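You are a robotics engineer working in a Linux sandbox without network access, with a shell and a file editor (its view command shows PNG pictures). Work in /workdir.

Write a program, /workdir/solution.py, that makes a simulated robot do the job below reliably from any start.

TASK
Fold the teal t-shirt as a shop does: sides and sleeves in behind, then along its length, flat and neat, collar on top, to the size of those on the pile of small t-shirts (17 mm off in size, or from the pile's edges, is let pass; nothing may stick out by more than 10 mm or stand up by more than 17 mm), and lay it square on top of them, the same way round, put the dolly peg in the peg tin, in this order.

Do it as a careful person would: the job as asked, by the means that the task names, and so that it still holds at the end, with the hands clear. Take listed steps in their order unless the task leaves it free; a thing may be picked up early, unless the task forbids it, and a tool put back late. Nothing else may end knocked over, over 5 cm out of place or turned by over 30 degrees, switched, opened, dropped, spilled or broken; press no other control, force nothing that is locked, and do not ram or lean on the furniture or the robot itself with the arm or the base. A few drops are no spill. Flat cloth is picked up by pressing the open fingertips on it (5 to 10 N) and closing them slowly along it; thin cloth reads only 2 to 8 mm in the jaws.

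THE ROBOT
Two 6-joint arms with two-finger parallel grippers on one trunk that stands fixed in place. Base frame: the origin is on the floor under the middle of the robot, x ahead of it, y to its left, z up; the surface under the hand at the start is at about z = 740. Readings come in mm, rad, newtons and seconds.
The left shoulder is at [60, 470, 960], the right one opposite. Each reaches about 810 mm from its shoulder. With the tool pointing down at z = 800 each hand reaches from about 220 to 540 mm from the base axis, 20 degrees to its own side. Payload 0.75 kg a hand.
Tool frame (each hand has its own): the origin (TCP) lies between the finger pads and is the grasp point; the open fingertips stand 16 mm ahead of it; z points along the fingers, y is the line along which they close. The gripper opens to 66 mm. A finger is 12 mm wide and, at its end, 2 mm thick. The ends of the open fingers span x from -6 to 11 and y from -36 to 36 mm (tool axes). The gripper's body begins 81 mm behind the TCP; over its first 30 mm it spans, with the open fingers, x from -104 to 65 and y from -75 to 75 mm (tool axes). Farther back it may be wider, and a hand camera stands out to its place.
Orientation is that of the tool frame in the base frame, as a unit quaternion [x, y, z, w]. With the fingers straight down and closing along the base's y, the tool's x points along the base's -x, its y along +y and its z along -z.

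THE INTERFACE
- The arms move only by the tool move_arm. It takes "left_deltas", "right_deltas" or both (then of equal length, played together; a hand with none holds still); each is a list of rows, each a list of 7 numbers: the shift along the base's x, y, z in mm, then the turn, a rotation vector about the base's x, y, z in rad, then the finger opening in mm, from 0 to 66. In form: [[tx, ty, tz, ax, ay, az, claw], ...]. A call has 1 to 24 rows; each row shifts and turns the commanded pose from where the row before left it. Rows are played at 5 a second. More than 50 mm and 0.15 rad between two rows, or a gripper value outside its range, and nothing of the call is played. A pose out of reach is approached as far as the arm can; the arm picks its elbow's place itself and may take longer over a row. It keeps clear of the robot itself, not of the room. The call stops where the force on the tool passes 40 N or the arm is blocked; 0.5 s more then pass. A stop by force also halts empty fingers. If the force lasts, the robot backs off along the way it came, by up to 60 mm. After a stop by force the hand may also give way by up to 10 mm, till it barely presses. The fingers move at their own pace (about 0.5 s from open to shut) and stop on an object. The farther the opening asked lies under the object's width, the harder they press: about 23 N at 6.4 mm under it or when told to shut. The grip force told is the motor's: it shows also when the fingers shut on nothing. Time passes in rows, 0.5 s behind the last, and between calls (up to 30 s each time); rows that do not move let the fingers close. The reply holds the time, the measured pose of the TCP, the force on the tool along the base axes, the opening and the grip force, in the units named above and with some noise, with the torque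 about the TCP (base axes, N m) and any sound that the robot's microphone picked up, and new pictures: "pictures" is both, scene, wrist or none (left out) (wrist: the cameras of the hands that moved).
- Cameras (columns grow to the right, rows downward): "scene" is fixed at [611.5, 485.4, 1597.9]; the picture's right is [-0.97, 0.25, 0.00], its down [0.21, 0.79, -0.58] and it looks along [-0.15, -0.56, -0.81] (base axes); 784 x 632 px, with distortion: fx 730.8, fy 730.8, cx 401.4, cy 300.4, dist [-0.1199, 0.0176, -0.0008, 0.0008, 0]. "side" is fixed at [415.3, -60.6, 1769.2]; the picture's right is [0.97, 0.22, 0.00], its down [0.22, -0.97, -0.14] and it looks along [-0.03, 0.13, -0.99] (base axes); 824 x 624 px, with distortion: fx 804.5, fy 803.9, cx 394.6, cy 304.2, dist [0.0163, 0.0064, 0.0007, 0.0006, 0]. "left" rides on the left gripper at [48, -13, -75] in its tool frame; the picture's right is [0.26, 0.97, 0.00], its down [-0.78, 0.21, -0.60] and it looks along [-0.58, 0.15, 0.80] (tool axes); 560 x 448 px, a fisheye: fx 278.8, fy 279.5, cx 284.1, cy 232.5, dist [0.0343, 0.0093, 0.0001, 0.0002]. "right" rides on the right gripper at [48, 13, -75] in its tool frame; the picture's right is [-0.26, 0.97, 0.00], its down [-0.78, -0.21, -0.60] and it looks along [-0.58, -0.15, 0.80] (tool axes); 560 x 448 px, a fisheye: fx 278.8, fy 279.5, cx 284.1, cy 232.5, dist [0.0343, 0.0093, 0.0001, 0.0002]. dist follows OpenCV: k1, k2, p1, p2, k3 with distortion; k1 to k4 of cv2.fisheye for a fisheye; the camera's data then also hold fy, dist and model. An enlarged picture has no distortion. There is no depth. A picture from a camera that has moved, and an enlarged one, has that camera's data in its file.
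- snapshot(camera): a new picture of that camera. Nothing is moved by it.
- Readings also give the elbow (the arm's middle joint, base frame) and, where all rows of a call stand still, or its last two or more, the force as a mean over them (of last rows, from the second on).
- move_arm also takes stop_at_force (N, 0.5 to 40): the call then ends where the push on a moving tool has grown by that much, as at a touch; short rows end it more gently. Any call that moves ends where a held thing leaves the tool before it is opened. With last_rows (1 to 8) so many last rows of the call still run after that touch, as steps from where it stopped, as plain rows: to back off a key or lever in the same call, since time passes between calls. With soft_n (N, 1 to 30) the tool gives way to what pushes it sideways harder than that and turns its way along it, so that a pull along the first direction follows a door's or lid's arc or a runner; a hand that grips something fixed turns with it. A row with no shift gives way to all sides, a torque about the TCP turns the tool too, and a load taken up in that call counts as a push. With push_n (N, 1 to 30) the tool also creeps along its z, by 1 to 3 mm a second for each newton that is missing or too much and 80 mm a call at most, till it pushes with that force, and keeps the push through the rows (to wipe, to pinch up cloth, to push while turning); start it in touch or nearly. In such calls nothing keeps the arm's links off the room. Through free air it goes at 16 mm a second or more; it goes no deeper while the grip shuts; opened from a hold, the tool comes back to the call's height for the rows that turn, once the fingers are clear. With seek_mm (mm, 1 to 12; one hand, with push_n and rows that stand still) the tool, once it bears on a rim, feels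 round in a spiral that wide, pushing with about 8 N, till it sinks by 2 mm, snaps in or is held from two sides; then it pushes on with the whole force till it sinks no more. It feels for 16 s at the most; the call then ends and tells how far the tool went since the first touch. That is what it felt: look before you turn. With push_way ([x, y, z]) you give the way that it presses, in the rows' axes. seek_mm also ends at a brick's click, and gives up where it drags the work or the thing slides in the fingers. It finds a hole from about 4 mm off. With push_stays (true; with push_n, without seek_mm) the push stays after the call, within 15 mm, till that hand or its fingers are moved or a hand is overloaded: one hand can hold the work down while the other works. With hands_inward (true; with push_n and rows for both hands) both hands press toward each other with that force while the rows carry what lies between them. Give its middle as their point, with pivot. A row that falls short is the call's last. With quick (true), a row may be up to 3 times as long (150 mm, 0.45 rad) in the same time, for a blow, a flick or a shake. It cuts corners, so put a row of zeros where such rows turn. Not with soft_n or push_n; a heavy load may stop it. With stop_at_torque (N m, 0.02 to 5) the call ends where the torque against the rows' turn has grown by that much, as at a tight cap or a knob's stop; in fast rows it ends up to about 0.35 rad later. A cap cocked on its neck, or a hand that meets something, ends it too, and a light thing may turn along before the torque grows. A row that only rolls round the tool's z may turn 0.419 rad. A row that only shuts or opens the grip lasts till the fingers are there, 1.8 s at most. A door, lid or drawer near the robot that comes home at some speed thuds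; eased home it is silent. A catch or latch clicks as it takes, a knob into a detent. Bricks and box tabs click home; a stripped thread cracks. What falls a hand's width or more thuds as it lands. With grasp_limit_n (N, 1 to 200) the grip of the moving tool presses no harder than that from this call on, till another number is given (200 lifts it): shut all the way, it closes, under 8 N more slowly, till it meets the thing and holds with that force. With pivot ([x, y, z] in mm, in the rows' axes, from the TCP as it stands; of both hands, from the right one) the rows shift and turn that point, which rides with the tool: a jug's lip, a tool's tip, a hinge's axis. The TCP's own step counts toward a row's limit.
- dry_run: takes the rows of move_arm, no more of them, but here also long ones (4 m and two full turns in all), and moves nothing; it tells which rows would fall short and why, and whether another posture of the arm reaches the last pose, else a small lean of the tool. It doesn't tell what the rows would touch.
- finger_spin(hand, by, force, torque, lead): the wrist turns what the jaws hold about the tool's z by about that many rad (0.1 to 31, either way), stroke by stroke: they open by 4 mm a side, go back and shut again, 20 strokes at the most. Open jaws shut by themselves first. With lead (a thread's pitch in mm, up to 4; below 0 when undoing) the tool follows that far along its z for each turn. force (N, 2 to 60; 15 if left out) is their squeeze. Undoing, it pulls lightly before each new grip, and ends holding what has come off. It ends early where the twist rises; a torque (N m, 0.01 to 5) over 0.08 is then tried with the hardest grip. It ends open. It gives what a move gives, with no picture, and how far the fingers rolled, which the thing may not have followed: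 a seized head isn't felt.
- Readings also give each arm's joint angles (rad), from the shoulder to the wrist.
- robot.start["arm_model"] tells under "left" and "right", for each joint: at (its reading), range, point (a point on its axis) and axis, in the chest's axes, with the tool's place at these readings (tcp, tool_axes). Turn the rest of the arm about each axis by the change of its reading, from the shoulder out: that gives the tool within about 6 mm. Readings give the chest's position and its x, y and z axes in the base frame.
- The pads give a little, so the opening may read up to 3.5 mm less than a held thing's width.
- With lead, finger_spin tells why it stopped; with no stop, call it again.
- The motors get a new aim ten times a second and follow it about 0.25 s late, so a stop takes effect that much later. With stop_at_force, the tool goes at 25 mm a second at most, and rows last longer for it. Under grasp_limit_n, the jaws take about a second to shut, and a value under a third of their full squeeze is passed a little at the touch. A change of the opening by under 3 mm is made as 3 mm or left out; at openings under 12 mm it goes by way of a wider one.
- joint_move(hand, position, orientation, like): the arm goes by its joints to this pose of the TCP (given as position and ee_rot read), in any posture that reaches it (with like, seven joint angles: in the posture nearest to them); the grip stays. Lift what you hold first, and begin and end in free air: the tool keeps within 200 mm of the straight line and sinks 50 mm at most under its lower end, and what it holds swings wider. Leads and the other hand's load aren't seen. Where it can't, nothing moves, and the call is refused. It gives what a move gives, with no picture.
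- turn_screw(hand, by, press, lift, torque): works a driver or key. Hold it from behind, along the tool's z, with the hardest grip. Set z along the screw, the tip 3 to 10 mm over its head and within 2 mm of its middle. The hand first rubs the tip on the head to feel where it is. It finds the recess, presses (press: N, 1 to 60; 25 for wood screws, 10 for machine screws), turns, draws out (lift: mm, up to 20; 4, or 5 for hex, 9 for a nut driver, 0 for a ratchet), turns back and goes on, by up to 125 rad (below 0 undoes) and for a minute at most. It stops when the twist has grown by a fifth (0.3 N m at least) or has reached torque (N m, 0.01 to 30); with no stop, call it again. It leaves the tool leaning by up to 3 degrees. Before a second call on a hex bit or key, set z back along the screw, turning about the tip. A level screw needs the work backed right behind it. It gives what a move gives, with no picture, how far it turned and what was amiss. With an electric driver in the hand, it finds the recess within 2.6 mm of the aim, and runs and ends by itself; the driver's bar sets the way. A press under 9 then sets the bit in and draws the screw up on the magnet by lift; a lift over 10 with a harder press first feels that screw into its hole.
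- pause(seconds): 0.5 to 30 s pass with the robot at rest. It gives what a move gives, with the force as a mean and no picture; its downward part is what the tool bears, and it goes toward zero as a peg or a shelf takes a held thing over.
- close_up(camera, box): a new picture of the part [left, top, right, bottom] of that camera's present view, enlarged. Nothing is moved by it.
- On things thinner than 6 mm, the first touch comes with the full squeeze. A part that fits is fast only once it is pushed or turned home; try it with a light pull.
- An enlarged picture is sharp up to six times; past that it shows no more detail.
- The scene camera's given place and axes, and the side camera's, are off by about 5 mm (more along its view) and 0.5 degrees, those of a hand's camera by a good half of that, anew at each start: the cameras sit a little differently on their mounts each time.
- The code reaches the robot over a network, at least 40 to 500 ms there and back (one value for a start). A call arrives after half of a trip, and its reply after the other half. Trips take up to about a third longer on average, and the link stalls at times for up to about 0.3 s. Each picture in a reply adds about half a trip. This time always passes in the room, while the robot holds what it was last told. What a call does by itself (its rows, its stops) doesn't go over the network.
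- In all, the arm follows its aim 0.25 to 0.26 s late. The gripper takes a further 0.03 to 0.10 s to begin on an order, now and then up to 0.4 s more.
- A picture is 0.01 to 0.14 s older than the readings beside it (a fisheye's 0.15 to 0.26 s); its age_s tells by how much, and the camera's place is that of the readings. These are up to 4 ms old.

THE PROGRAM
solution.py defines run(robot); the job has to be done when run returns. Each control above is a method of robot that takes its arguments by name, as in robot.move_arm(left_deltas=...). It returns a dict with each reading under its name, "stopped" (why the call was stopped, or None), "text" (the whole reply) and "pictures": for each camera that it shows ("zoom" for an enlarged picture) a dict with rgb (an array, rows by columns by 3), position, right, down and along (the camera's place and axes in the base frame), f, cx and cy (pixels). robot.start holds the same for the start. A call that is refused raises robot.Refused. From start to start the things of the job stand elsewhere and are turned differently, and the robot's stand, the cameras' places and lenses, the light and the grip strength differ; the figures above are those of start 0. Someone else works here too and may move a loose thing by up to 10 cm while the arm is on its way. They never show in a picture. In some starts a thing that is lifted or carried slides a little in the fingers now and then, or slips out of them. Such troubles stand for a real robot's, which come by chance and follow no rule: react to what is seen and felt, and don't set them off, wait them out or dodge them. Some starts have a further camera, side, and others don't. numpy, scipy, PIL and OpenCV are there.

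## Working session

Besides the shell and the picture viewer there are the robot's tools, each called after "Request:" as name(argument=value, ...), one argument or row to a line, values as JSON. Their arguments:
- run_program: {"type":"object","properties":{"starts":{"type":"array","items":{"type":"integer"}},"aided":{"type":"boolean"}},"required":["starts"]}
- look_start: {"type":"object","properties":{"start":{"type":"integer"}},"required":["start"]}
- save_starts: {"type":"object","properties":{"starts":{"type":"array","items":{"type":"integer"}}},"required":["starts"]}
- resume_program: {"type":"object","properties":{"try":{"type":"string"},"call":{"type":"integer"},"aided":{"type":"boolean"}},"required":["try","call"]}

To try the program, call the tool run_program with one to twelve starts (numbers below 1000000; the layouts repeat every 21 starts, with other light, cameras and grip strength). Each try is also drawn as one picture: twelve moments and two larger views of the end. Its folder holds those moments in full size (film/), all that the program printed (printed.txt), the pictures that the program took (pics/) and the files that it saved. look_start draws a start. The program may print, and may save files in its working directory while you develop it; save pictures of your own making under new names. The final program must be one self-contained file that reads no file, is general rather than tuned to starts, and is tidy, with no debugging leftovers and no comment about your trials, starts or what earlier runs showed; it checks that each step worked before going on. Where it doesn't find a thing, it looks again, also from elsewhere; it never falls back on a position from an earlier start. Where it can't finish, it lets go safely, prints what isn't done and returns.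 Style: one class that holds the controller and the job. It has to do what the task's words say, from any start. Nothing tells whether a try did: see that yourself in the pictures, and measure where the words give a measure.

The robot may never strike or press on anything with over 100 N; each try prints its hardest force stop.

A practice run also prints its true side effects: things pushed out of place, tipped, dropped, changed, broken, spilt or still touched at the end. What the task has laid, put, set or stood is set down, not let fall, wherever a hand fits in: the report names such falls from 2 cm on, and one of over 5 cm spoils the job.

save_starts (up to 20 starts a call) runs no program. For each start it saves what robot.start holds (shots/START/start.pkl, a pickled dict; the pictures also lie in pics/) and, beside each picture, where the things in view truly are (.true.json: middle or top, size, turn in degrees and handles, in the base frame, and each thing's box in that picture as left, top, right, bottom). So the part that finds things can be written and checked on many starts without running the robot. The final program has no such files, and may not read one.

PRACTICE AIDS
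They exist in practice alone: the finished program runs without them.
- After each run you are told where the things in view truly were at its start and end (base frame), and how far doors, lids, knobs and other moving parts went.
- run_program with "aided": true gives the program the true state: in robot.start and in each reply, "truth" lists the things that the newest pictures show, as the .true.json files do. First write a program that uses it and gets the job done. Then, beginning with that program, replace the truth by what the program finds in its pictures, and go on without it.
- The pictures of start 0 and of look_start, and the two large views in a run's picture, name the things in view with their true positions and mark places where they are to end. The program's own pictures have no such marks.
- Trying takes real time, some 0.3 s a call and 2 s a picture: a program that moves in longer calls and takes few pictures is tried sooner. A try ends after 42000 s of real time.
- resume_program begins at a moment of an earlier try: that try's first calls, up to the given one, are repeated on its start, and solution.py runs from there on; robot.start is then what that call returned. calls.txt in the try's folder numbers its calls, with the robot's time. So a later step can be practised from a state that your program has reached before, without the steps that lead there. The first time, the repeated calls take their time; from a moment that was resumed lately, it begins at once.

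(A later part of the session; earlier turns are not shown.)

```bash
cd /workdir && cat src/c_control.py && cat exp.py && cat dev.py
```

```text
# Poses of the right hand (the left one mirrors them): out of the way, and three that overlook the table.
REST = (300, -470, 1080, 0, 0, 0)
ACROSS = (460, -215, 1160, 0.8, 0.43, 2.0)
OVER = (378, -185, 1140, 0.5, 0.1, -1.45)
WIDE = (400, -556, 1210, 0.5, 0.25, 1.7)
# Close looks at the solid things: distance, and heading off the arm's own.
CLOSE_LOOKS = {"tin": ((230, 0.0),), "peg": ((200, 0.9), (110, 0.0)), "pile": ((340, 0.8), (340, 0.0))}
# Where they can be gripped (place in their own frame, the jaws' lie, a penalty), and what the jaws then read.
GRASPS = {"peg": [(0, 0, 2, 0, 0)],
          "tin": [(x, y, 28, 0, abs(x) / 150) for x in (-35, 0, 35) for y in (-49, 49)]
          + [(x, 0, 28, np.pi / 2, 0.4) for x in (-74, 74)]}
GRIPPED = {"peg": (8, 19), "tin": (0.6, 7)}
# Where the peg fits into the tin: how far beside its middle, and how much turned.
BERTHS = [(0, 0), (0, -0.3), (0, 0.3), (0, -0.6), (0, 0.6), (-18, 0), (18, 0)]
# The height from which the shirt hangs free, and the one at which it is let go.
HANG, LOW = 440.0, 8.0
# A fold: how far outside the wanted edge its crease is aimed, for a side and for the hem.
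SIDE_CREASE, HEM_CREASE = 12.0, 14.0
# How far the lower finger goes under the folded shirt, and the hand's tilt as it goes in and as it grips.
SCOOP, SCOOP_TILTS = 32.0, (0.95, 0.82)
HOW = dict(side=(24, 40, 30), hem=(24, 40, 30), taper=8, apart=3, pull=False, face=np.pi / 2, scoop=32, along=0, bulge=0.25, drag=10, back=0, step=40)
# Under this area the shirt is a heap; over so many cells of its print, it lies face up.
HEAP_AREA, DUCK_CELLS = 55000, 30
# What must be clear for the folding, about the middle of the hem.
WORK_AREA = mirrored([(-70, 0), (-70, 250), (320, 270), (440, 150), (460, 0)])


class Unfinished(Exception):
    """A step of the job could not be done."""


class ShirtFolder:
    """The controller and the job."""

    def __init__(self, robot):
        self.robot, self.reply = robot, robot.start
        # What the calibration finds. A hand: six joint offsets, then the turn and shift of its camera.
        self.errors = {"left": np.zeros(12), "right": np.zeros(12), "scene": np.zeros(6), "side": np.zeros(6)}
        self.white, self.things, self.homes, self.arms = {}, {}, {}, {}
        self.room, self.cloth, self.bench = None, None, vec(300, 0, 0)
        self.last_held = np.zeros((2, 2))
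        for hand in HANDS:
            self.arms[hand] = Bag(grip=66, floor=TABLE + 4)
            self.take_stock(hand, [np.zeros(6)])

    # ---- Readings

    def measured(self, hand):
        return vec(*self.reply[hand + "_position"]), Rotation.from_quat(self.reply[hand + "_ee_rot"]).as_matrix()

    def joints(self, hand):
        return arm_joints(hand, *self.measured(hand))

    def gap(self, hand):
        return self.reply[hand + "_finger_gap"]

    def tip(self, hand):
        """Where the fingertips truly are."""
        tcp, axes = arm_chain(hand, self.joints(hand) + self.errors[hand][:6])[:2]
        return tcp + FINGERTIP * axes[:, 2]

    def actual(self, hand, like):
        """The pose that the hand is in, with the roll of the pose like."""
        axes = self.measured(hand)[1] @ turn(2, -like[5])
        tip = self.tip(hand)
        heading = like[3] + wrap(bearing(axes[:, 1]) - np.pi / 2 - like[3])
        return vec(*tip, heading, np.arctan2(axes[:2, 2] @ way(heading), -axes[2, 2]), like[5])

    # ---- Motion

    def between(self, hand, start, goal, share):
        """A pose on the way, leaning further where it would be out of reach."""
        pose = start + (goal - start) * share
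        for extra in np.arange(0, 0.6, 0.04):
            leaning = pose + vec(0, 0, 0, 0, extra, 0)
            if share == 1 or reachable(hand, leaning, 0.3):
                return leaning
        return pose

    def aim(self, hand, pose):
        """The command that brings the hand to a pose, allowing for sag and friction."""
        arm = self.arms[hand]
        q = arm_joints(hand, *tool_frame(pose)) - self.errors[hand][:6]
        arm.going = np.clip(arm.going + (q - arm.q) / 0.004, -1, 1)
        arm.q = q
        lead = q + joint_lag(hand, q, arm.going)
        lead[2] = max(lead[2], 0.16)
        return arm_chain(hand, lead)[:2]

    def move(self, plan, step=45.0, **options):
        """Play a plan: for each hand that moves, equally many stops, each a pose or (pose, opening).

        A pose of None stays where the hand is. Returns whether the whole plan was played.
        """
        stops = {hand: [s if isinstance(s, tuple) else (s, None) for s in plan[hand]] for hand in plan}
        rows = {hand: [] for hand in plan}
        for leg in zip(*stops.values()):
            start = {hand: self.arms[hand].pose for hand in plan}
            goal = {hand: start[hand] if pose is None else pose for hand, (pose, _) in zip(plan, leg)}
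            grips = {hand: (self.arms[hand].grip, self.arms[hand].grip if grip is None else grip)
                     for hand, (_, grip) in zip(plan, leg)}
            count = max(max(norm((goal[h] - start[h])[:3]) / step, norm((goal[h] - start[h])[3:]) / 0.13) for h in plan)
            for share in np.linspace(0, 1, max(2, int(np.ceil(count)) + 1))[1:]:
                poses = {hand: self.between(hand, start[hand], goal[hand], share) for hand in plan}
                shifts = {}
                for hand, pose in poses.items():
                    arm = self.arms[hand]
                    tcp, axes = self.aim(hand, pose)
                    shifts[hand] = np.r_[tcp - arm.command[0], Rotation.from_matrix(axes @ arm.command[1].T).as_rotvec()]
                    arm.command, arm.pose, arm.grip = (tcp, axes), pose, grips[hand][1]
                most = 2.95 if options.get("quick") else 1
                parts = max(1, *(int(np.ceil(max(norm(s[:3]) / 49.5, norm(s[3:]) / 0.149) / most)) for s in shifts.values()))
                for hand, shift in shifts.items():
                    rows[hand] += [Bag(row=[*map(float, shift / parts), float(self.arms[hand].grip)], pose=poses[hand])] * parts
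        total = len(rows[next(iter(plan))])
        size = int(np.ceil(total / np.ceil(total / 24)))
        for first in range(0, total, size):
            batch = {hand + "_deltas": [r.row for r in rows[hand][first:first + size]] for hand in plan}
            self.reply = self.robot.move_arm(**batch, **options)
            if self.reply["stopped"] or "out of reach" in self.reply["text"]:
                for hand in plan:
                    self.take_stock(hand, [r.pose for r in rows[hand][first:first + size]])
                return False
        return True

    def take_stock(self, hand, poses):
        """Guess the command from the readings, as after a move along these poses that was cut short."""
        arm = self.arms[hand]
        arm.pose = self.actual(hand, min(poses, key=lambda p: norm(p[:3] - self.tip(hand))))
        arm.q, arm.going, arm.doubt = self.joints(hand), np.zeros(6), 5.0
        arm.command = arm_chain(hand, arm.q + joint_lag(hand, arm.q, arm.going))[:2]

    def learn(self, hand):
        """In free air, how far the hand is off tells where its command truly is."""
        arm = self.arms[hand]
        share = arm.doubt / (arm.doubt + 1)
        (tcp, axes), (meant, meant_axes) = self.measured(hand), arm_chain(hand, arm.q)[:2]
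        twist = Rotation.from_matrix(axes @ meant_axes.T) ** share
        arm.command = arm.command[0] + share * (tcp - meant), twist.as_matrix() @ arm.command[1]
        arm.doubt = share + 0.02

    # ---- Cameras

    def view(self, name, picture=None):
        """A picture with its camera's data and its colour masks."""
        if picture is None:
            picture = self.robot.snapshot(camera=name)["pictures"][name]
        u, _, v = np.linalg.svd(np.column_stack([picture["right"], picture["down"], picture["along"]]))
        view = Bag(name=name, rgb=picture["rgb"], given=(vec(*picture["position"]), u @ v),
                   focal=vec(picture["f"], picture.get("fy", picture["f"])), centre=vec(picture["cx"], picture["cy"]),
                   fisheye=picture.get("model") == "fisheye", dist=vec(*picture.get("dist", [0] * 5)))
        free = np.zeros(view.rgb.shape[:2], np.uint8)
        free[2:-2, 2:-2] = 1
        if name in HANDS:
            tcp, axes = self.measured(name)
            view.q = self.joints(name)
            view.position, view.axes = view.given
            view.given = (view.position - tcp) @ axes, axes.T @ view.axes
            free &= cv2.circle(np.zeros_like(free), np.int32(view.centre).tolist(), 310, 1, -1)
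            for side in (1, -1):
                finger = (FINGER + vec(0, self.gap(name) / 2, 0)) * vec(1, side, 1)
                edges = np.linspace(finger[:, None], finger[None], 6).reshape(-1, 3)
                cv2.fillConvexPoly(free, cv2.convexHull(np.int32(project(view, tcp + edges @ axes.T))), 0)
            free = cv2.erode(free, np.ones((7, 7)))
        self.orient(view, self.errors)
        for hand in set(HANDS) - {name}:
            middles, radii = arm_balls(hand, *self.measured(hand))
            for pixel, size in zip(project(view, middles), 1.35 * radii / norm(middles - view.position)):
                cv2.circle(free, np.int32(pixel).tolist(), int(size * view.focal[0]), 0, -1)
        view.free = free > 0
        if name not in self.white:
            self.white[name] = self.table_colour(view)
        view.masks = colour_masks(view.rgb, self.white[name])
        return view

    @staticmethod
    def table_colour(view):
        rgb = view.rgb[view.free].astype(float)
        high, low = rgb.max(1), rgb.min(1)
        pale = (high > 0.7 * np.percentile(high, 95)) & (high - low < 0.3 * high)
        return np.median(rgb[pale], axis=0)

    @staticmethod
    def orient(view, errors):
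        """Set a view's true place and axes from the calibration."""
        error, (position, axes) = errors[view.name], view.given
        position, axes = position + error[-3:], axes @ cv2.Rodrigues(error[-6:-3].copy())[0]
        if view.name in HANDS:
            tcp, tool = arm_chain(view.name, view.q + error[:6])[:2]
            position, axes = tcp + tool @ position, tool @ axes
        view.position, view.axes = position, axes

    def calibrate(self, views):
        """Find the errors of arms and cameras, and the solid things' places, from how all views agree."""
        found = {name: agreeing([s for view in views for s in sightings(view, name)], 70) for name in THINGS}
        rough = {name: max(group, key=lambda s: (s.whole, s.seen[1].mean())).at for name, group in found.items() if group}
        found = {name: [s for s in found[name] if s.whole] for name in rough}
        spread = np.r_[np.tile(np.r_[0.02, 0.025, 0.025, 0.045, 0.04, 0.045, [0.005] * 3, [2.0] * 3], 2),
                       np.tile(np.r_[[0.007] * 3, [4.0] * 3], 2)]

        def unpack(x):
            errors = dict(zip(self.errors, np.split(x[:36] * spread, (12, 24, 30))))
            return errors, dict(zip(found, x[36:].reshape(-1, 3) * vec(10, 10, 0.1)))

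        def misfit(x):
            errors, places = unpack(x)
            for view in views:
                self.orient(view, errors)
            misses = [sighting_error(s, name, places[name]) for name in found for s in found[name]]
            return np.concatenate([x[:36], 0.05 * (x - start)[36:], *misses])

        start = np.concatenate([np.zeros(36), *(at / vec(10, 10, 0.1) for at in rough.values())])
        fit = least_squares(misfit, start, loss="soft_l1", max_nfev=40, diff_step=1e-4)
        fit = least_squares(misfit, fit.x, loss="cauchy", f_scale=1.5, max_nfev=20, diff_step=1e-4)
        misfit(fit.x)
        self.errors, self.things = unpack(fit.x)

"""helpers for experiments"""
from dev import *
RUN=int((re.search(r"runs/(\d+)",os.getcwd()) or [0,0])[1])
_lie,_squared=core.lie,core.squared
def lie(c,shape,at):
    f=_lie(c,shape,at); say('FIT',f.at[:2],round(np.degrees(f.at[2]),1),f'{f.overlap:.3f}',f.low,f.high,'size',f.high-f.low,*(('sleeve',sleeve_area(c,f.at)) if shape is SHIRT else ()))
    if shape is HALF_DONE or shape is STRIP:
        try: say('   SIDES',*[side_edge(c,f.at,s,30,380)(vec(30,380)) for s in((1,-1) if shape is STRIP else (1,))],'in old frame',*[side_edge(c,at,s,30,380)(vec(30,380)) for s in((1,-1) if shape is STRIP else (1,))])
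        except Exception: pass
    return f
def squared(c,at,a,b):
    f=_squared(c,at,a,b); say('SQ',f.at[:2],round(np.degrees(f.at[2]),1),f.low,f.high,'size',f.high-f.low,f'width {f.width:.1f}'); return f
core.lie,core.squared=lie,squared
class X(ShirtFolder):
    def look_at_shirt(s,*a):
        c=super().look_at_shirt(*a); shirt(s,traceback.extract_stack()[-2].name); return c
    def look_on_pile(s):
        c=super().look_on_pile(); shirt(s,'onpile'); return c
    def look_at_pile(s):
        p=super().look_at_pile(); say('PILE',p[:2],round(np.degrees(wrap(p[2])),1),slabs(s)); return p
    def lay_by(s,pair,away):
        say('LAYBY',[c.point for c in pair],away,[(round(e.doubt,1),round(e.length)) for e in edges(s.cloth)[:3]]); return super().lay_by(pair,away)
def slabs(F): return [(t['centre'][:2],round(wrap(t['yaw']+90,360))) for n in('orange','grey','yellow') for t in [F.spy.truth.get(f'folded {n} t-shirt')] if t]
def relaunch(robot,cls,job,run,n):
    log=pickle.load(open('/workdir/runs/'+run+'/log.pkl','rb')); e=next(x for x in log[::-1] if x['n']<=n)
    spy=Spy(robot); spy.n=n; last=next(x for x in log[::-1] if x['n']<=n and 'left_position' in x)
    first=pickle.load(open(f"/workdir/shots/0/start.pkl",'rb'))
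    cams=[c for c in ('scene','side') if any(c in x['pics'] for x in log)]
    spy.start={**first,**last,'left_joint angles':first['left_joint angles'],'right_joint angles':first['right_joint angles'],'pictures':dict.fromkeys(cams)}
    spy.log=[x for x in log if x['n']<=n]
    F=cls(spy); spy.F=F; F.spy=spy; F.errors=e['errors']; F.arms={h:Bag(**vars(a)) for h,a in e['arms'].items()}
    F.things,F.homes=dict(e.get('things',{})),dict(e.get('homes',{}))
    F.room=pickle.load(open('/workdir/layouts.pkl','rb'))[int(run.split('start')[1])%21].room; F.choose_bench()
    try: job(F)
    except Exception: say(traceback.format_exc()); print(traceback.format_exc()[-300:])
    finally: spy.save()
def zoom(F,tag,point,size=170,cam='scene'):
    if getattr(F,'dry',0): return
    if not hasattr(F,'fixed'): F.fixed={}
    if cam not in F.fixed: F.fixed[cam]=F.view(cam)
    v=F.fixed[cam]; u=project(v,vec(*point)); r=size*v.focal[0]/norm(vec(*point)-v.position)
    box=[max(0,u[0]-r),max(0,u[1]-r),min(v.rgb.shape[1],u[0]+r),min(v.rgb.shape[0],u[1]+r)]
    if box[2]-box[0]<r or box[3]-box[1]<r: return
    p=F.spy.r.close_up(camera=cam,box=[int(b) for b in box])['pictures']['zoom']['rgb']; F.spy.n+=1; cv2.imwrite(f'z{F.spy.n:03d}_{tag}.jpg',p[:,:,::-1])
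def eye(F,tag,hand):
    p=F.spy.r.snapshot(camera=hand)['pictures'][hand]['rgb']; F.spy.n+=1; cv2.imwrite(f'z{F.spy.n:03d}_{tag}.jpg',p[:,:,::-1])
def mid(F,dz=0): return (F.tip('left')+F.tip('right'))/2+vec(0,0,dz)
def inspect(F,tag,point,hand='right',size=150):
    """enlarged views from above and from two sides"""
    if getattr(F,'dry',0): return
    point=vec(*point); o=outward(hand,point)
    for aside,tilt,d in((1.3,1.0,230),(-1.3,1.0,230)):
        for a,t in sorted(product(aside*np.linspace(1,0,6),tilt+np.linspace(-.3,.6,7)),key=lambda c:abs(c[0]-aside)+2*abs(c[1]-tilt)):
            p=vec(*(point+d*vec(*(-np.sin(t)*way(o+a)),np.cos(t))),o+a,t-.25,0)
            if reachable(hand,p,.5): break
        else: continue
        v=F.look_from({hand:p})[0]; u=project(v,point); r=size*v.focal[0]/norm(point-v.position)
        box=np.clip([u[0]-r,u[1]-r,u[0]+r,u[1]+r],0,[560,448,560,448])
        im=F.spy.r.close_up(camera=hand,box=[int(b) for b in box])['pictures']['zoom']['rgb']; F.spy.n+=1; cv2.imwrite(f'z{F.spy.n:03d}_{tag}.jpg',im[::-1,::-1,::-1])
def camera_pose(hand,at,like):
    p=vec(0,0,0,*like); tcp,ax=tool_frame(p); p[:3]=at-(tcp+ax@vec(48,-13*SIDE[hand],-75)); return p
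def above(F,point,hand='right'):
    o=outward(hand,point)
    for back,h,t,r in product((0,40,80,120,160),(380,340,300),(.5,.7,.3),(2.6,)):
        p=camera_pose(hand,point+vec(*(-back*way(o)),h),(o,t,r))
        if reachable(hand,p,.5): return F.look_from({hand:p})[0]
def peek(F,point,like,d,hand='right'):
    ax=tool_frame(vec(0,0,0,*like))[1]@vec(-.58,-.15,.8)
    for el in(.95,1.1,.8,1.25,.65):
        p=camera_pose(hand,point+d*vec(*(-np.cos(el)*unit(ax[:2])),np.sin(el)),like)
        if reachable(hand,p,.4): say('PEEK',F.spy.n); return F.look_from({hand:p})[0]
def report(F,tag,point):
    v=above(F,point)
    if getattr(F,'dry',0) or v is None: return
    u=project(v,point); r=160*v.focal[0]/norm(point-v.position); box=np.clip([u[0]-r,u[1]-r,u[0]+r,u[1]+r],0,[560,448,560,448])
    pic=F.spy.close_up(camera='right',box=[int(b) for b in box])['pictures']['zoom']; z=F.view('right',pic)
    t,o=F.spy.truth['teal t-shirt'],F.spy.truth['folded orange t-shirt']; T=vec(*o['centre'][:2],np.radians(o['yaw']+90)) if point[2]>790 else F.frame
    g=np.stack(np.meshgrid(np.arange(150,-150,-.6),np.arange(150,-150,-.6),indexing='ij'),-1)
    im=np.uint8(from_above(z,z.rgb,point[2],place(g,T)))[:,:,::-1].copy(); cv2.rectangle(im,(250-157,250-191),(250+157,250+191),(0,0,255),1)
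    c=unplace(np.array(t['corners'])[:,:2],T); c=c[np.argsort(bearing(c))]; base=802 if point[2]>790 else 740
    for q in c: cv2.circle(im,np.int32(250-q[::-1]/.6).tolist(),4,(0,0,255),-1)
    cv2.imwrite(f'z{F.spy.n:03d}_{tag}.jpg',im)
    say('REPORT',tag,'com',unplace(t['centre'][:2],T).round(),'neck',unplace(t['neck'][:2],T).round(),c.round().astype(int).tolist(),'z',t['centre'][2]-base,t['top_z']-base,'slab',o['centre'][:2],o['yaw'])
def touch(F,frame,z,path,opening,tilt=.6,hand='right'):
    ps=[next(pose_options(hand,place(vec(x,y,z+h),frame),frame[2],tilt)).pose for x,y,h in path]
    F.travel({hand:ps[0]},opening); F.move({hand:ps[1:]},step=22)
import sys,os,re,time,pickle,traceback; sys.path.insert(0,'/workdir')
from core import *
import core
np.set_printoptions(precision=1,suppress=True,linewidth=200)
def say(*a):
    with open('out.txt','a') as f: print(*a,file=f)
START=int(re.search(r"start(\d+)",os.getcwd()+'start0').group(1))
class Spy:
    def __init__(s,robot):
        s.r=robot; s.start=robot.start; s.Refused=robot.Refused; s.log=[]; s.n=0; s.truth={}; s.F=None; s.note(robot.start,'start',{},0)
    def note(s,r,name,kw,dt):
        for t in r.get('truth',[]) or []: s.truth[t['name']]={**s.truth.get(t['name'],{}),**t}
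        e={k:v for k,v in r.items() if k!='pictures'}; e['call']=(name,kw); e['n']=s.n; e['dt']=dt; e['pics']={}
        if s.F: e['errors']=s.F.errors; e['things']=s.F.things; e['homes']=s.F.homes; e['arms']={h:Bag(**vars(a)) for h,a in s.F.arms.items()}
        for c,p in r.get('pictures',{}).items():
            e['pics'][c]={k:v for k,v in p.items() if k!='rgb'}; e['pics'][c]['file']=f'p{s.n:03d}_{c}.jpg'
            cv2.imwrite(e['pics'][c]['file'],p['rgb'][:,:,::-1],[cv2.IMWRITE_JPEG_QUALITY,97,cv2.IMWRITE_JPEG_SAMPLING_FACTOR,cv2.IMWRITE_JPEG_SAMPLING_FACTOR_444])
        s.log.append(pickle.loads(pickle.dumps(e)))
    def save(s): pickle.dump(s.log,open('log.pkl','wb'))
    def __getattr__(s,name):
        def call(**kw):
            t=time.time(); r=getattr(s.r,name)(**kw); s.n+=1; s.note(r,name,kw,time.time()-t)
            if name=='move_arm':
                F=s.F; F.reply=r; who=[f.name for f in traceback.extract_stack() if 'core' in f.filename or 'solution' in f.filename][-3:-1]
                o=f"#{s.n} {'/'.join(who)} t={r['time_s']} real={time.time()-t:.0f}"
                for h in HANDS:
                    if h+'_deltas' in kw: o+=f" {h[0]}:{F.tip(h).round()} t{F.arms[h].pose[4]:.1f} e={(F.tip(h)-F.arms[h].pose[:3]).round()} Fz={r[h+'_wrist_force'][2]:.0f} g={r[h+'_finger_gap']}"
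                say(o)
                x=[l[:230] for l in r['text'].split('\n') if not l.startswith(('left_','right_','chest','time','left joints','right joints','stops so'))]
                if any(x): say('    !!',x)
            return r
        return call
def launch(robot,cls,job):
    spy=Spy(robot); F=cls(spy); spy.F=F; F.spy=spy
    try: job(F)
    except Exception: say(traceback.format_exc()); print(traceback.format_exc()[-300:])
    finally: spy.save()
def state(F): return {k:v for k,v in vars(F).items() if k not in('robot','spy','reply','cloth')}
def shirt(F,tag):
    t=F.spy.truth.get('teal t-shirt',{})
    say('== ',tag,f"n={F.spy.n} area={F.cloth.area:.0f} hid={F.cloth.hidden:.2f} duck={len(F.cloth.duck)}",t.get('own_corners'),t.get('neck'),t.get('centre'),t.get('top_z'))
    num=0;den=1e-12
    for v in F.cloth.views:
        w=from_above(v,v.free,TABLE+4)*sharpness(v)**2*(6 if v.name=='side' else 1); num=num+w[...,None]*from_above(v,v.rgb/F.white[v.name]*220,TABLE+4); den=den+w
    c=Bag(**vars(F.cloth)); c.views=None; c.depth=None; c.top=np.uint8(np.clip(num/den[...,None],0,255)); c.tag=tag; c.truth=t; c.n=F.spy.n; c.bench=F.bench
    pickle.dump(c,open(f'm{F.spy.n:03d}.pkl','wb'))
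```

```bash
cd /workdir && cat src/a_geometry.py && cat src/e_cloth.py
```

```text
"""Fold the teal t-shirt, lay it on the pile, then put the dolly peg in the peg tin.

Lengths are in mm and angles in rad, in the base frame. A hand pose is the array
[x, y, z, heading, tilt, roll]: where the fingertips are, the way the hand leans, how far
it leans from straight down, and its turn about the fingers.
"""
from contextlib import suppress
from itertools import islice, permutations, product
from types import SimpleNamespace as Bag

import cv2
import numpy as np
from scipy import ndimage
from scipy.optimize import least_squares
from scipy.spatial.transform import Rotation

HANDS = ("left", "right")
SIDE = {"left": 1.0, "right": -1.0}
TABLE = 740.0

# The arm: links, joint axes, and how its soft joints lag (degrees; plain, and per unit of load).
SHOULDER = {hand: np.array([60.0, 470.0 * SIDE[hand], 960.0]) for hand in HANDS}
UPPER_ARM, FOREARM, WRIST, FINGERTIP = 305.9, 300.0, 199.7, 16.0
JOINT_AXES = (2, 1, 1, 0, 1, 0)
TOOL_AXES = np.array([[0.0, 0, 1], [0, 1, 0], [-1, 0, 0]])
SAG = np.radians([0, -1.28, -0.35, 0, -0.5, 0])
FRICTION = np.radians([0.22, 0.54, 0.13, 0.22, 0.28, 0.25])
LOAD_FRICTION = np.radians([0, 0.66, 0.81, 0, 0.3, 0])

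# The front top edge of the trunk, which is wider than the table.
TRUNK = np.array([160.0, 0, 840])
# Balls (x, y, z, radius in tool axes) that cover a gripper with its brackets.
GRIPPER = np.array([
    [2, 0, 0, 22], [0, -18, -35, 32], [0, 18, -35, 32], [0, -50, -92, 36], [0, 50, -92, 36],
    [45, 0, -90, 36], [-60, 0, -105, 34], [-104, 0, -118, 44], [0, 0, -130, 50], [0, 0, -190, 50]], float)
# Outline of one finger as its camera sees it (tool axes, y from the finger's inner face).
FINGER = np.array([
    [-5, -1, 17], [-5, 3, 17], [8, -1, 17], [26, -4, -62], [22, 46, -70], [-20, -3, -70],
    [-12, 50, -44], [-12, 30, -24], [14, 46, -38]], float)

# The top view of the table: row = x, column = y.
CELL = 2.0
GRID = np.stack(np.meshgrid(np.arange(100, 960, CELL), np.arange(-960, 620, CELL), indexing="ij"), -1)


def vec(*values):
    return np.array(values, float)


def norm(v):
    return np.linalg.norm(v, axis=-1)


def unit(v):
    return np.asarray(v, float) / max(norm(v), 1e-9)


def bearing(v):
    return np.arctan2(v[..., 1], v[..., 0])


def way(angle):
    return np.stack([np.cos(angle), np.sin(angle)], -1)


def left_of(v):
    return vec(-v[1], v[0])


def wrap(angle, period=2 * np.pi):
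    return (angle + period / 2) % period - period / 2


def turn(axis, angle):
    """Rotation matrix about the x (0), y (1) or z (2) axis."""
    m, i, j = np.eye(3), (axis + 1) % 3, (axis + 2) % 3
    m[i, i] = m[j, j] = np.cos(angle)
    m[j, i], m[i, j] = np.sin(angle), -np.sin(angle)
    return m


def place(points, at):
    """Points of a thing's own frame, moved to at = (x, y, turn)."""
    out = np.array(points, float)
    out[..., :2] = out[..., :2] @ turn(2, at[2])[:2, :2].T + at[:2]
    return out


def place_all(points, places):
    """Points of a thing's own frame at each of many places."""
    x, y = np.asarray(points, float).T[:2, :, None]
    return places[:, None, :2] + x * way(places[:, 2:]) + y * way(places[:, 2:] + np.pi / 2)


def unplace(points, at):
    return (np.asarray(points, float) - at[:2]) @ turn(2, at[2])[:2, :2]


def raised(z):
    """The change of a pose that lifts it by z."""
    return vec(0, 0, z, 0, 0, 0)


def tool_frame(pose):
    axes = turn(2, pose[3]) @ turn(1, np.pi - pose[4]) @ turn(2, pose[5])
    return pose[:3] - FINGERTIP * axes[:, 2], axes


def arm_chain(hand, q):
    """Forward kinematics: the TCP, the tool's axes, and each joint's axis and place."""
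    frame, point, axes, points = np.eye(3), SHOULDER[hand], [], []
    for axis, length, angle in zip(JOINT_AXES, (0, UPPER_ARM, FOREARM, 0, WRIST, 0), q):
        axes.append(frame[:, axis])
        points.append(point)
        frame = frame @ turn(axis, angle)
        point = point + frame[:, 0] * length
    return point, frame @ TOOL_AXES, np.array(axes), np.array(points)


def arm_joints(hand, tcp, axes):
    """Inverse kinematics, elbow up."""
    w = tcp - WRIST * axes[:, 2] - SHOULDER[hand]
    d = np.clip(norm(w), 50, UPPER_ARM + FOREARM - 0.01)
    lift = np.arccos((UPPER_ARM ** 2 + d * d - FOREARM ** 2) / (2 * UPPER_ARM * d))
    bend = np.arccos((d * d - UPPER_ARM ** 2 - FOREARM ** 2) / (2 * UPPER_ARM * FOREARM))
    base, raised = bearing(w), -np.arctan2(w[2], norm(w[:2])) - lift
    m = (turn(2, base) @ turn(1, raised + bend)).T @ axes @ TOOL_AXES.T
    return vec(base, raised, bend, np.arctan2(m[1, 0], -m[2, 0]), np.arccos(np.clip(m[0, 0], -1, 1)),
               np.arctan2(m[0, 1], m[0, 2]))


def reachable(hand, pose, bend=0.4):
    """Whether a pose keeps the elbow bent by so much, the joints in their ranges and the gripper off the trunk."""
    tcp, axes = tool_frame(pose)
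    q = arm_joints(hand, tcp, axes)
    if not (bend < q[2] < 2.7 and -3.0 < q[1] < -0.23 and abs(q[3]) < 2.4 and 0.33 < q[4] < 2.1 and abs(q[5]) < 2.9):
        return False
    beyond = np.maximum(tcp + GRIPPER[:, :3] @ axes.T - TRUNK, 0)
    return (np.hypot(beyond[:, 0], beyond[:, 2]) - GRIPPER[:, 3]).min() > 15


def joint_lag(hand, q, going):
    """How far the command has to lead each joint, for the ways (-1 to 1) in which they last moved."""
    tcp, _, axes, points = arm_chain(hand, q)
    load = np.zeros(6)
    for mass, at, last in ((1.03, points[2], 1), (0.68, points[3], 2), (1.0, tcp, 5)):
        load[:last + 1] -= mass * np.cross(axes, at - points)[:last + 1, 2] / 1000
    return SAG * load + going * (FRICTION + LOAD_FRICTION * abs(load))


def outward(hand, point):
    """The bearing of a point from the hand's shoulder."""
    return bearing(point[..., :2] - SHOULDER[hand][:2])


def holding(grasp, at, skew=0.0):
    """The pose of a grasp (given in a thing's own frame) on the thing at a place, or None if it is out of reach."""
    if norm(at[:2] - SHOULDER[grasp.hand][:2]) > 680 + 200 * grasp.tilt:
        return None
    tip = place(grasp.tip, at)
    home = outward(grasp.hand, tip)
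    pose = vec(*tip, home + wrap(at[2] + grasp.heading + skew - home), grasp.tilt, 0)
    return pose if abs(pose[3] - home) < 2.2 and reachable(grasp.hand, pose) else None


def edge_pose(edge, x, z, tilt, opening=0.0):
    """A pose with one finger over the other, leaning along a frame's x, the lower fingertip at x and the height z."""
    return vec(*place(vec(x + np.cos(tilt) * opening / 2, 0, z + np.sin(tilt) * opening / 2), edge), edge[2], tilt, np.pi / 2)


def arm_balls(hand, tcp, axes):
    """Middles and radii of balls that cover an arm."""
    shoulder, elbow, wrist = arm_chain(hand, arm_joints(hand, tcp, axes))[3][1:4]
    links = np.vstack([np.linspace(wrist, elbow, 7), np.linspace(elbow, shoulder, 7)])
    return np.vstack([tcp + GRIPPER[:, :3] @ axes.T, links]), np.r_[GRIPPER[:, 3], [45.0] * 14]


def balls_gap(a, b):
    return (norm(a[0][:, None] - b[0]) - a[1][:, None] - b[1]).min()


def clearance(poses):
    """The gap between the two arms in these poses."""
    return balls_gap(*(arm_balls(hand, *tool_frame(poses[hand])) for hand in HANDS))


def pose_options(hand, tip, heading, tilt):
    """The poses with the fingertips at tip that the arm reaches, best first: near a heading and tilt, the elbow bent."""
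    home = outward(hand, tip)
    heading = home + wrap(heading - home)
    steepest = np.interp(tip[2] - TABLE, (5, 110, 300), (0.84, 1.2, 1.6))
    leans = np.array(list(product([heading, *(home + np.arange(-2.1, 2.2, 0.14))],
                                  [min(tilt, steepest), *np.arange(steepest, -0.1, -0.06)])))
    along = np.c_[np.sin(leans[:, 1:]) * way(leans[:, 0]), -np.cos(leans[:, 1])]
    stretch = norm(tip - (WRIST + FINGERTIP) * along - SHOULDER[hand])
    costs = (leans - (heading, tilt)) ** 2 @ (1, 0.6) + (np.maximum(stretch - 560, 0) / 50) ** 2
    for i in np.argsort(costs):
        pose = vec(*tip, *leans[i], 0)
        if stretch[i] < 600 and reachable(hand, pose):
            yield Bag(pose=pose, cost=costs[i], balls=arm_balls(hand, *tool_frame(pose)))


def poses_at(tips, likes):
    """For each hand a pose at its tip, near its liked (heading, tilt), the hands clear of each other; or None."""
    for count in (1, 12, 70, 250):
        options = [list(islice(pose_options(hand, tips[hand], *likes[hand]), count)) for hand in tips]
        for choice in sorted(product(*options), key=lambda choice: sum(option.cost for option in choice)):
            if len(choice) == 1 or balls_gap(choice[0].balls, choice[1].balls) > 18:
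                return {hand: option.pose for hand, option in zip(tips, choice)}
    return None


    # ---- Handling cloth

    def look_at_shirt(self, height=4.0):
        """Map the shirt's outline at a height over the table, from more places where some of it is hidden."""
        views = []
        for pose in (ACROSS, OVER, WIDE):
            views += self.look_from({hand: self.own(hand, pose) for hand in HANDS})
            if pose is ACROSS:
                views += [self.view(name) for name in self.robot.start["pictures"] if name not in HANDS]
            cloth = cloth_map(views, TABLE + height)
            if cloth and (cloth.hidden < 0.015 or pose is WIDE):
                self.cloth = cloth
                return cloth
        raise Unfinished("the teal t-shirt is not in sight")

    def bite(self, point, out, **how):
        """Where and how to pinch: a point of the outline and the bearing out of the cloth there."""
        return Bag(**{"point": point, "out": way(out), "closing": out, "depth": 14, "opening": 36, "thickness": 10, **how})

    def edge_bite(self, at, toward, within=(-np.inf, np.inf), **how):
        """A bite at the outline's farthest point toward an angle of a frame, within a stretch of the frame's x."""
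        local = unplace(self.cloth.outline, at)
        reach = np.where((local[:, 0] > within[0]) & (local[:, 0] < within[1]), local @ way(toward), -np.inf)
        near = norm(local - local[reach.argmax()]) < 25
        return self.bite(self.cloth.outline[near & (reach > reach.max() - 2)].mean(0), at[2] + toward, **how)

    def pinch_poses(self, bites):
        """The poses for bites, or None if one is out of reach."""
        likes, tips = {}, {}
        for hand, bite in bites.items():
            home = outward(hand, bite.point)
            likes[hand] = home + wrap(bite.closing + np.pi / 2 - home, np.pi), 0.1
            tips[hand] = vec(*(bite.point - bite.depth * bite.out), self.arms[hand].floor)
        poses = poses_at(tips, likes)
        for pose in (poses or {}).values():
            pose[:2] += 3 * way(pose[3])
        return poses

    def edge_shift(self, view, bite):
        """How far the cloth's edge about a bite lies from the map's in a close view."""
        patch, z = bite.point + GRID[:56, :56] - GRID[28, 28], TABLE + 0.6 * bite.thickness
        seen = from_above(view, view.free & (view.masks.teal | ~view.masks.dark), z, patch) > 0.99
        seen &= norm(patch - bite.point) < 50
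        cloth = from_above(view, view.masks.teal, z, patch)[seen]
        shifts = [vec(*shift) for shift in product(np.arange(-16, 17, 2), repeat=2)]
        return min(shifts, key=lambda s: abs(sample(self.cloth.mask, patch[seen] - s) - cloth).sum() + 0.25 * s @ s)

    def pinch(self, bites):
        """Press the open fingertips on the cloth and close them. Returns whether every hand holds cloth.

        Each bite then tells where the cloth lay that is now at the jaws (held), and that in the map (mapped).
        """
        poses = self.pinch_poses(bites)
        if poses is None or not self.travel({h: pose + raised(34 + bites[h].thickness) for h, pose in poses.items()}, 36):
            return False
        shifts = {hand: self.edge_shift(self.view(hand), bites[hand]) for hand in poses}
        for hand, pose in poses.items():
            pose[:2] += shifts[hand]
        self.move({h: [(pose + raised(12 + bites[h].thickness), bites[h].opening), pose - raised(4)]
                   for h, pose in poses.items()}, step=15)
        for _ in range(4):
            deeper = {}
            for hand in poses:
                reach = norm(self.tip(hand)[:2] - SHOULDER[hand][:2])
                push = self.reply[hand + "_wrist_force"][2] - 2000 / reach
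                if push < 4.0 and self.arms[hand].pose[2] > TABLE - 22:
                    deeper[hand] = [self.arms[hand].pose - raised((8.5 - push) * reach ** 2 / 400e3)]
            if not deeper or not self.move(deeper):
                break
        for hand, bite in bites.items():
            bite.held = self.tip(hand)[:2] - 0.28 * bite.opening * bite.out
            bite.mapped = bite.held - shifts[hand]
        self.move({hand: [(None, 0)] for hand in poses})
        for hand, bite in bites.items():
            arm = self.arms[hand]
            arm.pinched = arm.pose[3:5].copy()
            if bite.thickness <= 10:
                arm.floor = np.clip(self.tip(hand)[2], TABLE - 2, min(TABLE + 8, arm.floor + 3))
        return self.holds(poses)

    def holds(self, hands):
        return all(self.arms[hand].grip == 0 and self.gap(hand) > 0.8 for hand in hands)

    def lead(self, tracks, spin=0.0, step=45.0):
        """Lead held cloth along tracks (x, y, height over the table), turning the hands by spin on the way.

        Points out of reach are drawn in. Returns whether the cloth is still held at the end.
        """
        hands = list(tracks)
        last = np.array([self.arms[hand].pose for hand in hands])
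        points = [last[:, :3]]
        for stop in zip(*tracks.values()):
            goal = np.array([point + vec(0, 0, self.arms[hand].floor) for hand, point in zip(hands, stop)])
            points += list(np.linspace(points[-1], goal, int(norm(goal - points[-1]).max() / (2 * step)) + 2)[1:])
        stops = []
        for tips in points[1:]:
            for hand in hands:
                self.arms[hand].pinched[0] += spin / (len(points) - 1)
            likes = {hand: (self.arms[hand].pinched + pose[3:5]) / 2 for hand, pose in zip(hands, last)}
            for _ in range(40):
                poses = poses_at(dict(zip(hands, tips)), likes)
                if poses:
                    break
                tips = tips + [vec(*way(outward(hand, tip)), 0) * (-4 if tip[0] > 285 else 4) for hand, tip in zip(hands, tips)]
            else:
                return False
            last = np.array([poses[hand] for hand in hands])
            stops.append(last)
        for _ in range(3):
            arrived = self.move(dict(zip(hands, zip(*stops))), step)
            if arrived or not self.holds(hands):
                return arrived and self.holds(hands)
            passed = np.argmin([norm(stop[0, :3] - self.tip(hands[0])) for stop in stops])
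            stops = stops[min(passed + 1, len(stops) - 1):]
        return False

    def release(self, strokes, opening=26):
        """Open, and stroke each hand's pinch flat on the way out."""
        plan = {}
        for hand, stroke in strokes.items():
            pose = self.arms[hand].pose
            out = next((option.pose for share in np.linspace(1, 0.2, 5)
                        for option in pose_options(hand, pose[:3] + share * vec(*stroke, 0), *pose[3:5])), pose)
            plan[hand] = [(None, opening), out, out + raised(50)]
        self.move(plan, step=22)

    def pull_taut(self):
        """Draw the hands apart till the cloth holds them back. Returns half the span at which it is just taut."""
        left, right = (self.arms[hand].pose[:3] - vec(0, 0, self.arms[hand].floor) for hand in HANDS)
        half = norm(left - right) / 2
        slack = min(2 * half - norm(self.tip("left") - self.tip("right")), 4)
        while half < 225:
            half += 12
            if not self.lead({hand: [(left + right) / 2 + SIDE[hand] * half * unit(left - right)] for hand in HANDS}):
                break
            apart = norm(self.tip("left") - self.tip("right"))
            if 2 * half - apart > slack + 10:
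                return (apart + slack) / 2
        return half

    def put_down(self):
        """After a slip or a miss, lay down on the bench what the hands still hold, and let go."""
        holding = [hand for hand in HANDS if self.holds([hand])]
        height = max([self.tip(hand)[2] - TABLE for hand in holding], default=0)
        if height > 150:
            for hand in set(HANDS) - set(holding):
                self.move({hand: [self.arms[hand].pose + raised(30), self.own(hand, REST)]})
            half = norm(self.tip("left") - self.tip("right")) / 2 - 10 if len(holding) == 2 else 0
            self.lead({hand: [place(vec(x, SIDE[hand] * half, z), self.bench) for x, z in ((300, HANG), (40, 60), (40, 14))]
                       for hand in holding})
        elif height > 35:
            self.lead({hand: [vec(*self.tip(hand)[:2], 25)] for hand in holding})
        shut = [hand for hand in HANDS if self.arms[hand].grip == 0]
        if shut:
            self.release({hand: vec(0, 0) for hand in shut})

    # ---- Spreading the shirt

    def lay(self, bites, end, facing, travel):
        """Take the shirt by two points, let it hang, pull it taut, and lay it out toward the origin of the frame end.

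        facing is then the bearing from the right hand to the left, and travel how far off the laying begins.
        """
        if not self.pinch(bites):
            return False
        left, right = bites["left"].held, bites["right"].held
        spin, half = wrap(facing - bearing(left - right)), max(norm(left - right) / 2 - 6, 85)
        hanging = place(vec(0.65 * travel, 0), end)

        def abreast(*stops):
            return {hand: [vec(*(place(vec(x, 0), end) + SIDE[hand] * half * way(facing)), z) for x, z in stops] for hand in HANDS}

        lift = {hand: [vec(*((left + right) / 2 * (1 - share) + hanging * share + SIDE[hand] * half * way(facing - spin * (1 - share))),
                           50 + share * (HANG - 50)) for share in np.linspace(0, 1, 6)] for hand in HANDS}
        if not self.lead(lift, spin):
            return False
        half = self.pull_taut() + 2
        far = next((x for x in np.arange(travel, 0, -8) if poses_at(
            {hand: track[0] + vec(0, 0, TABLE + 4) for hand, track in abreast((x, HANG - 25)).items()},
            {hand: (0, 1.3) for hand in HANDS})), 0)
        if not (self.holds(HANDS) and self.lead(abreast((far - 25, HANG), (far, HANG - 35), (far - 15, 375), (45, 45)))):
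            return False
        half -= 4
        if not self.lead(abreast((18, LOW)), step=20):
            return False
        self.last_held = np.array([self.tip(hand)[:2] for hand in HANDS])
        self.release({hand: -25 * way(end[2]) for hand in HANDS})
        return True

    def drag(self, hand, bite, goal):
        """Pull the shirt over the table by one point."""
        if not (self.pinch({hand: bite}) and self.lead({hand: [vec(*bite.held, 22), vec(*goal, 22), vec(*goal, 10)]})):
            return False
        self.release({hand: vec(0, 0)})
        return True

    def corner_bites(self, pair):
        """Bites at two corners for the left and the right hand; across the tips of a heap."""
        bites = {hand: self.bite(corner.point, bearing(corner.out)) for hand, corner in zip(HANDS, pair)}
        for bite in bites.values():
            if self.cloth.area < HEAP_AREA:
                bite.depth, bite.opening, bite.closing, bite.thickness = 19, 50, bite.closing + np.pi / 2, 20
        return bites

    def lay_by(self, pair, away):
        """Lay the shirt out by two corners, toward the robot or away; or pull one nearer that its hand does not reach."""
        bites = self.corner_bites(pair)
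        for hand, other in (HANDS, HANDS[::-1]):
            if not self.pinch_poses({hand: bites[hand]}):
                toward = SHOULDER[hand][:2] - bites[hand].point
                goal = bites[hand].point + unit(toward) * max(norm(toward) - 665, 50)
                return self.drag(other, bites[hand], vec(max(goal[0], self.bench[0] + 50), goal[1]))
        if away:
            return self.lay(bites, vec(*place(vec(410, 0), self.bench), self.bench[2] + np.pi), self.bench[2] + np.pi / 2, 390)
        return self.lay(bites, self.bench, self.bench[2] + np.pi / 2, 440)

    def turn_round(self, pair):
        """Set an edge down at a quarter turn, change hands, and lay the shirt out by it after another quarter turn."""
        facing = 0.0 if pair[0].point[0] > pair[1].point[0] else np.pi
        if not self.lay(self.corner_bites(pair), vec(self.bench[0] + 165, 0, np.pi / 2 - facing), facing, 210):
            return False
        found = corners(self.look_at_shirt())
        return self.lay_by([min(found, key=lambda corner: norm(corner.point - held)) for held in self.last_held[::-1]], False)

    def spread_once(self):
        """One step toward the shirt lying open: lay a heap out by its tips, else by the free edge that is most like the hem."""
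        cloth, heap = self.cloth, self.cloth.area < HEAP_AREA

        def rank(edge):
            if heap:
                return -edge.length - 60 * sum(end.sharp for end in edge.ends)
            return edge.doubt + 30 * sum(norm(self.last_held - end.point).min() < 70 for end in edge.ends)

        for edge in sorted(edges(cloth), key=rank):
            bites = self.corner_bites(edge.ends).values()
            if edge.length < 170 or not all(any(self.pinch_poses({hand: bite}) for hand in HANDS) for bite in bites):
                continue
            face_up, askew = len(cloth.duck) > DUCK_CELLS, abs(wrap(edge.frame[2] - self.bench[2]))
            near = askew < np.pi / 2
            pair = edge.ends if near else edge.ends[::-1]
            if heap or edge.doubt > 2.3:
                return self.lay_by(pair, heap or near == face_up)
            if abs(askew - np.pi * face_up) < 1.75:
                return self.lay_by(edge.ends[::-1] if face_up else edge.ends, False)
            return self.turn_round(pair) if self.pinch_poses(self.corner_bites(pair)) else self.lay_by(pair, False)
        hand, point = min(product(HANDS, cloth.outline), key=lambda choice: norm(choice[1] - SHOULDER[choice[0]][:2]))
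        bite = self.bite(point, bearing(point - cloth.centre), depth=22, opening=54)
        return self.drag(hand, bite, point + place(vec(150, 0), self.bench) - cloth.centre)

    def pull_sleeves(self, at):
        """Pull both sleeves out against each other."""
        bites = {hand: self.edge_bite(at, SIDE[hand] * np.pi / 2, (275, 310)) for hand in HANDS}
        if not self.pinch(bites):
            return False
        held = {hand: unplace(bite.held, at) for hand, bite in bites.items()}
        if not self.lead({hand: [place(vec(x, y, 32), at), place(vec(x + 8, SIDE[hand] * 200, LOW), at)]
                          for hand, (x, y) in held.items()}, step=25):
            return False
        self.last_held = np.array([self.tip(hand)[:2] for hand in HANDS])
        self.release({hand: 25 * bite.out for hand, bite in bites.items()})
        return True

    def spread(self):
        """Get the shirt to lie flat on the bench, face down, its hem toward the robot. Returns its frame."""
        lays, pulled = 0, False
        for _ in range(14):
            cloth = self.look_at_shirt()
            fit = lie(cloth, SHIRT, self.bench)
            placed = norm(fit.at[:2] - self.bench[:2]) < 60 and abs(fit.at[2] - self.bench[2]) < 0.2
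            opened = placed and len(cloth.duck) <= DUCK_CELLS and fit.overlap > 0.8 and fit.high[0] - fit.low[0] > 400
            flat = opened and fit.overlap > 0.905 - 0.012 * lays and sleeve_area(cloth, fit.at) > 4000 - 700 * lays
            if flat and (pulled or not HOW["pull"]):
                return fit.at
            lays += opened
            pulled = flat
            if opened:
                self.last_held = np.zeros((2, 2))
            if not (self.pull_sleeves(fit.at) if flat else self.spread_once()):
                self.put_down()
        raise Unfinished("the t-shirt could not be spread out")
```

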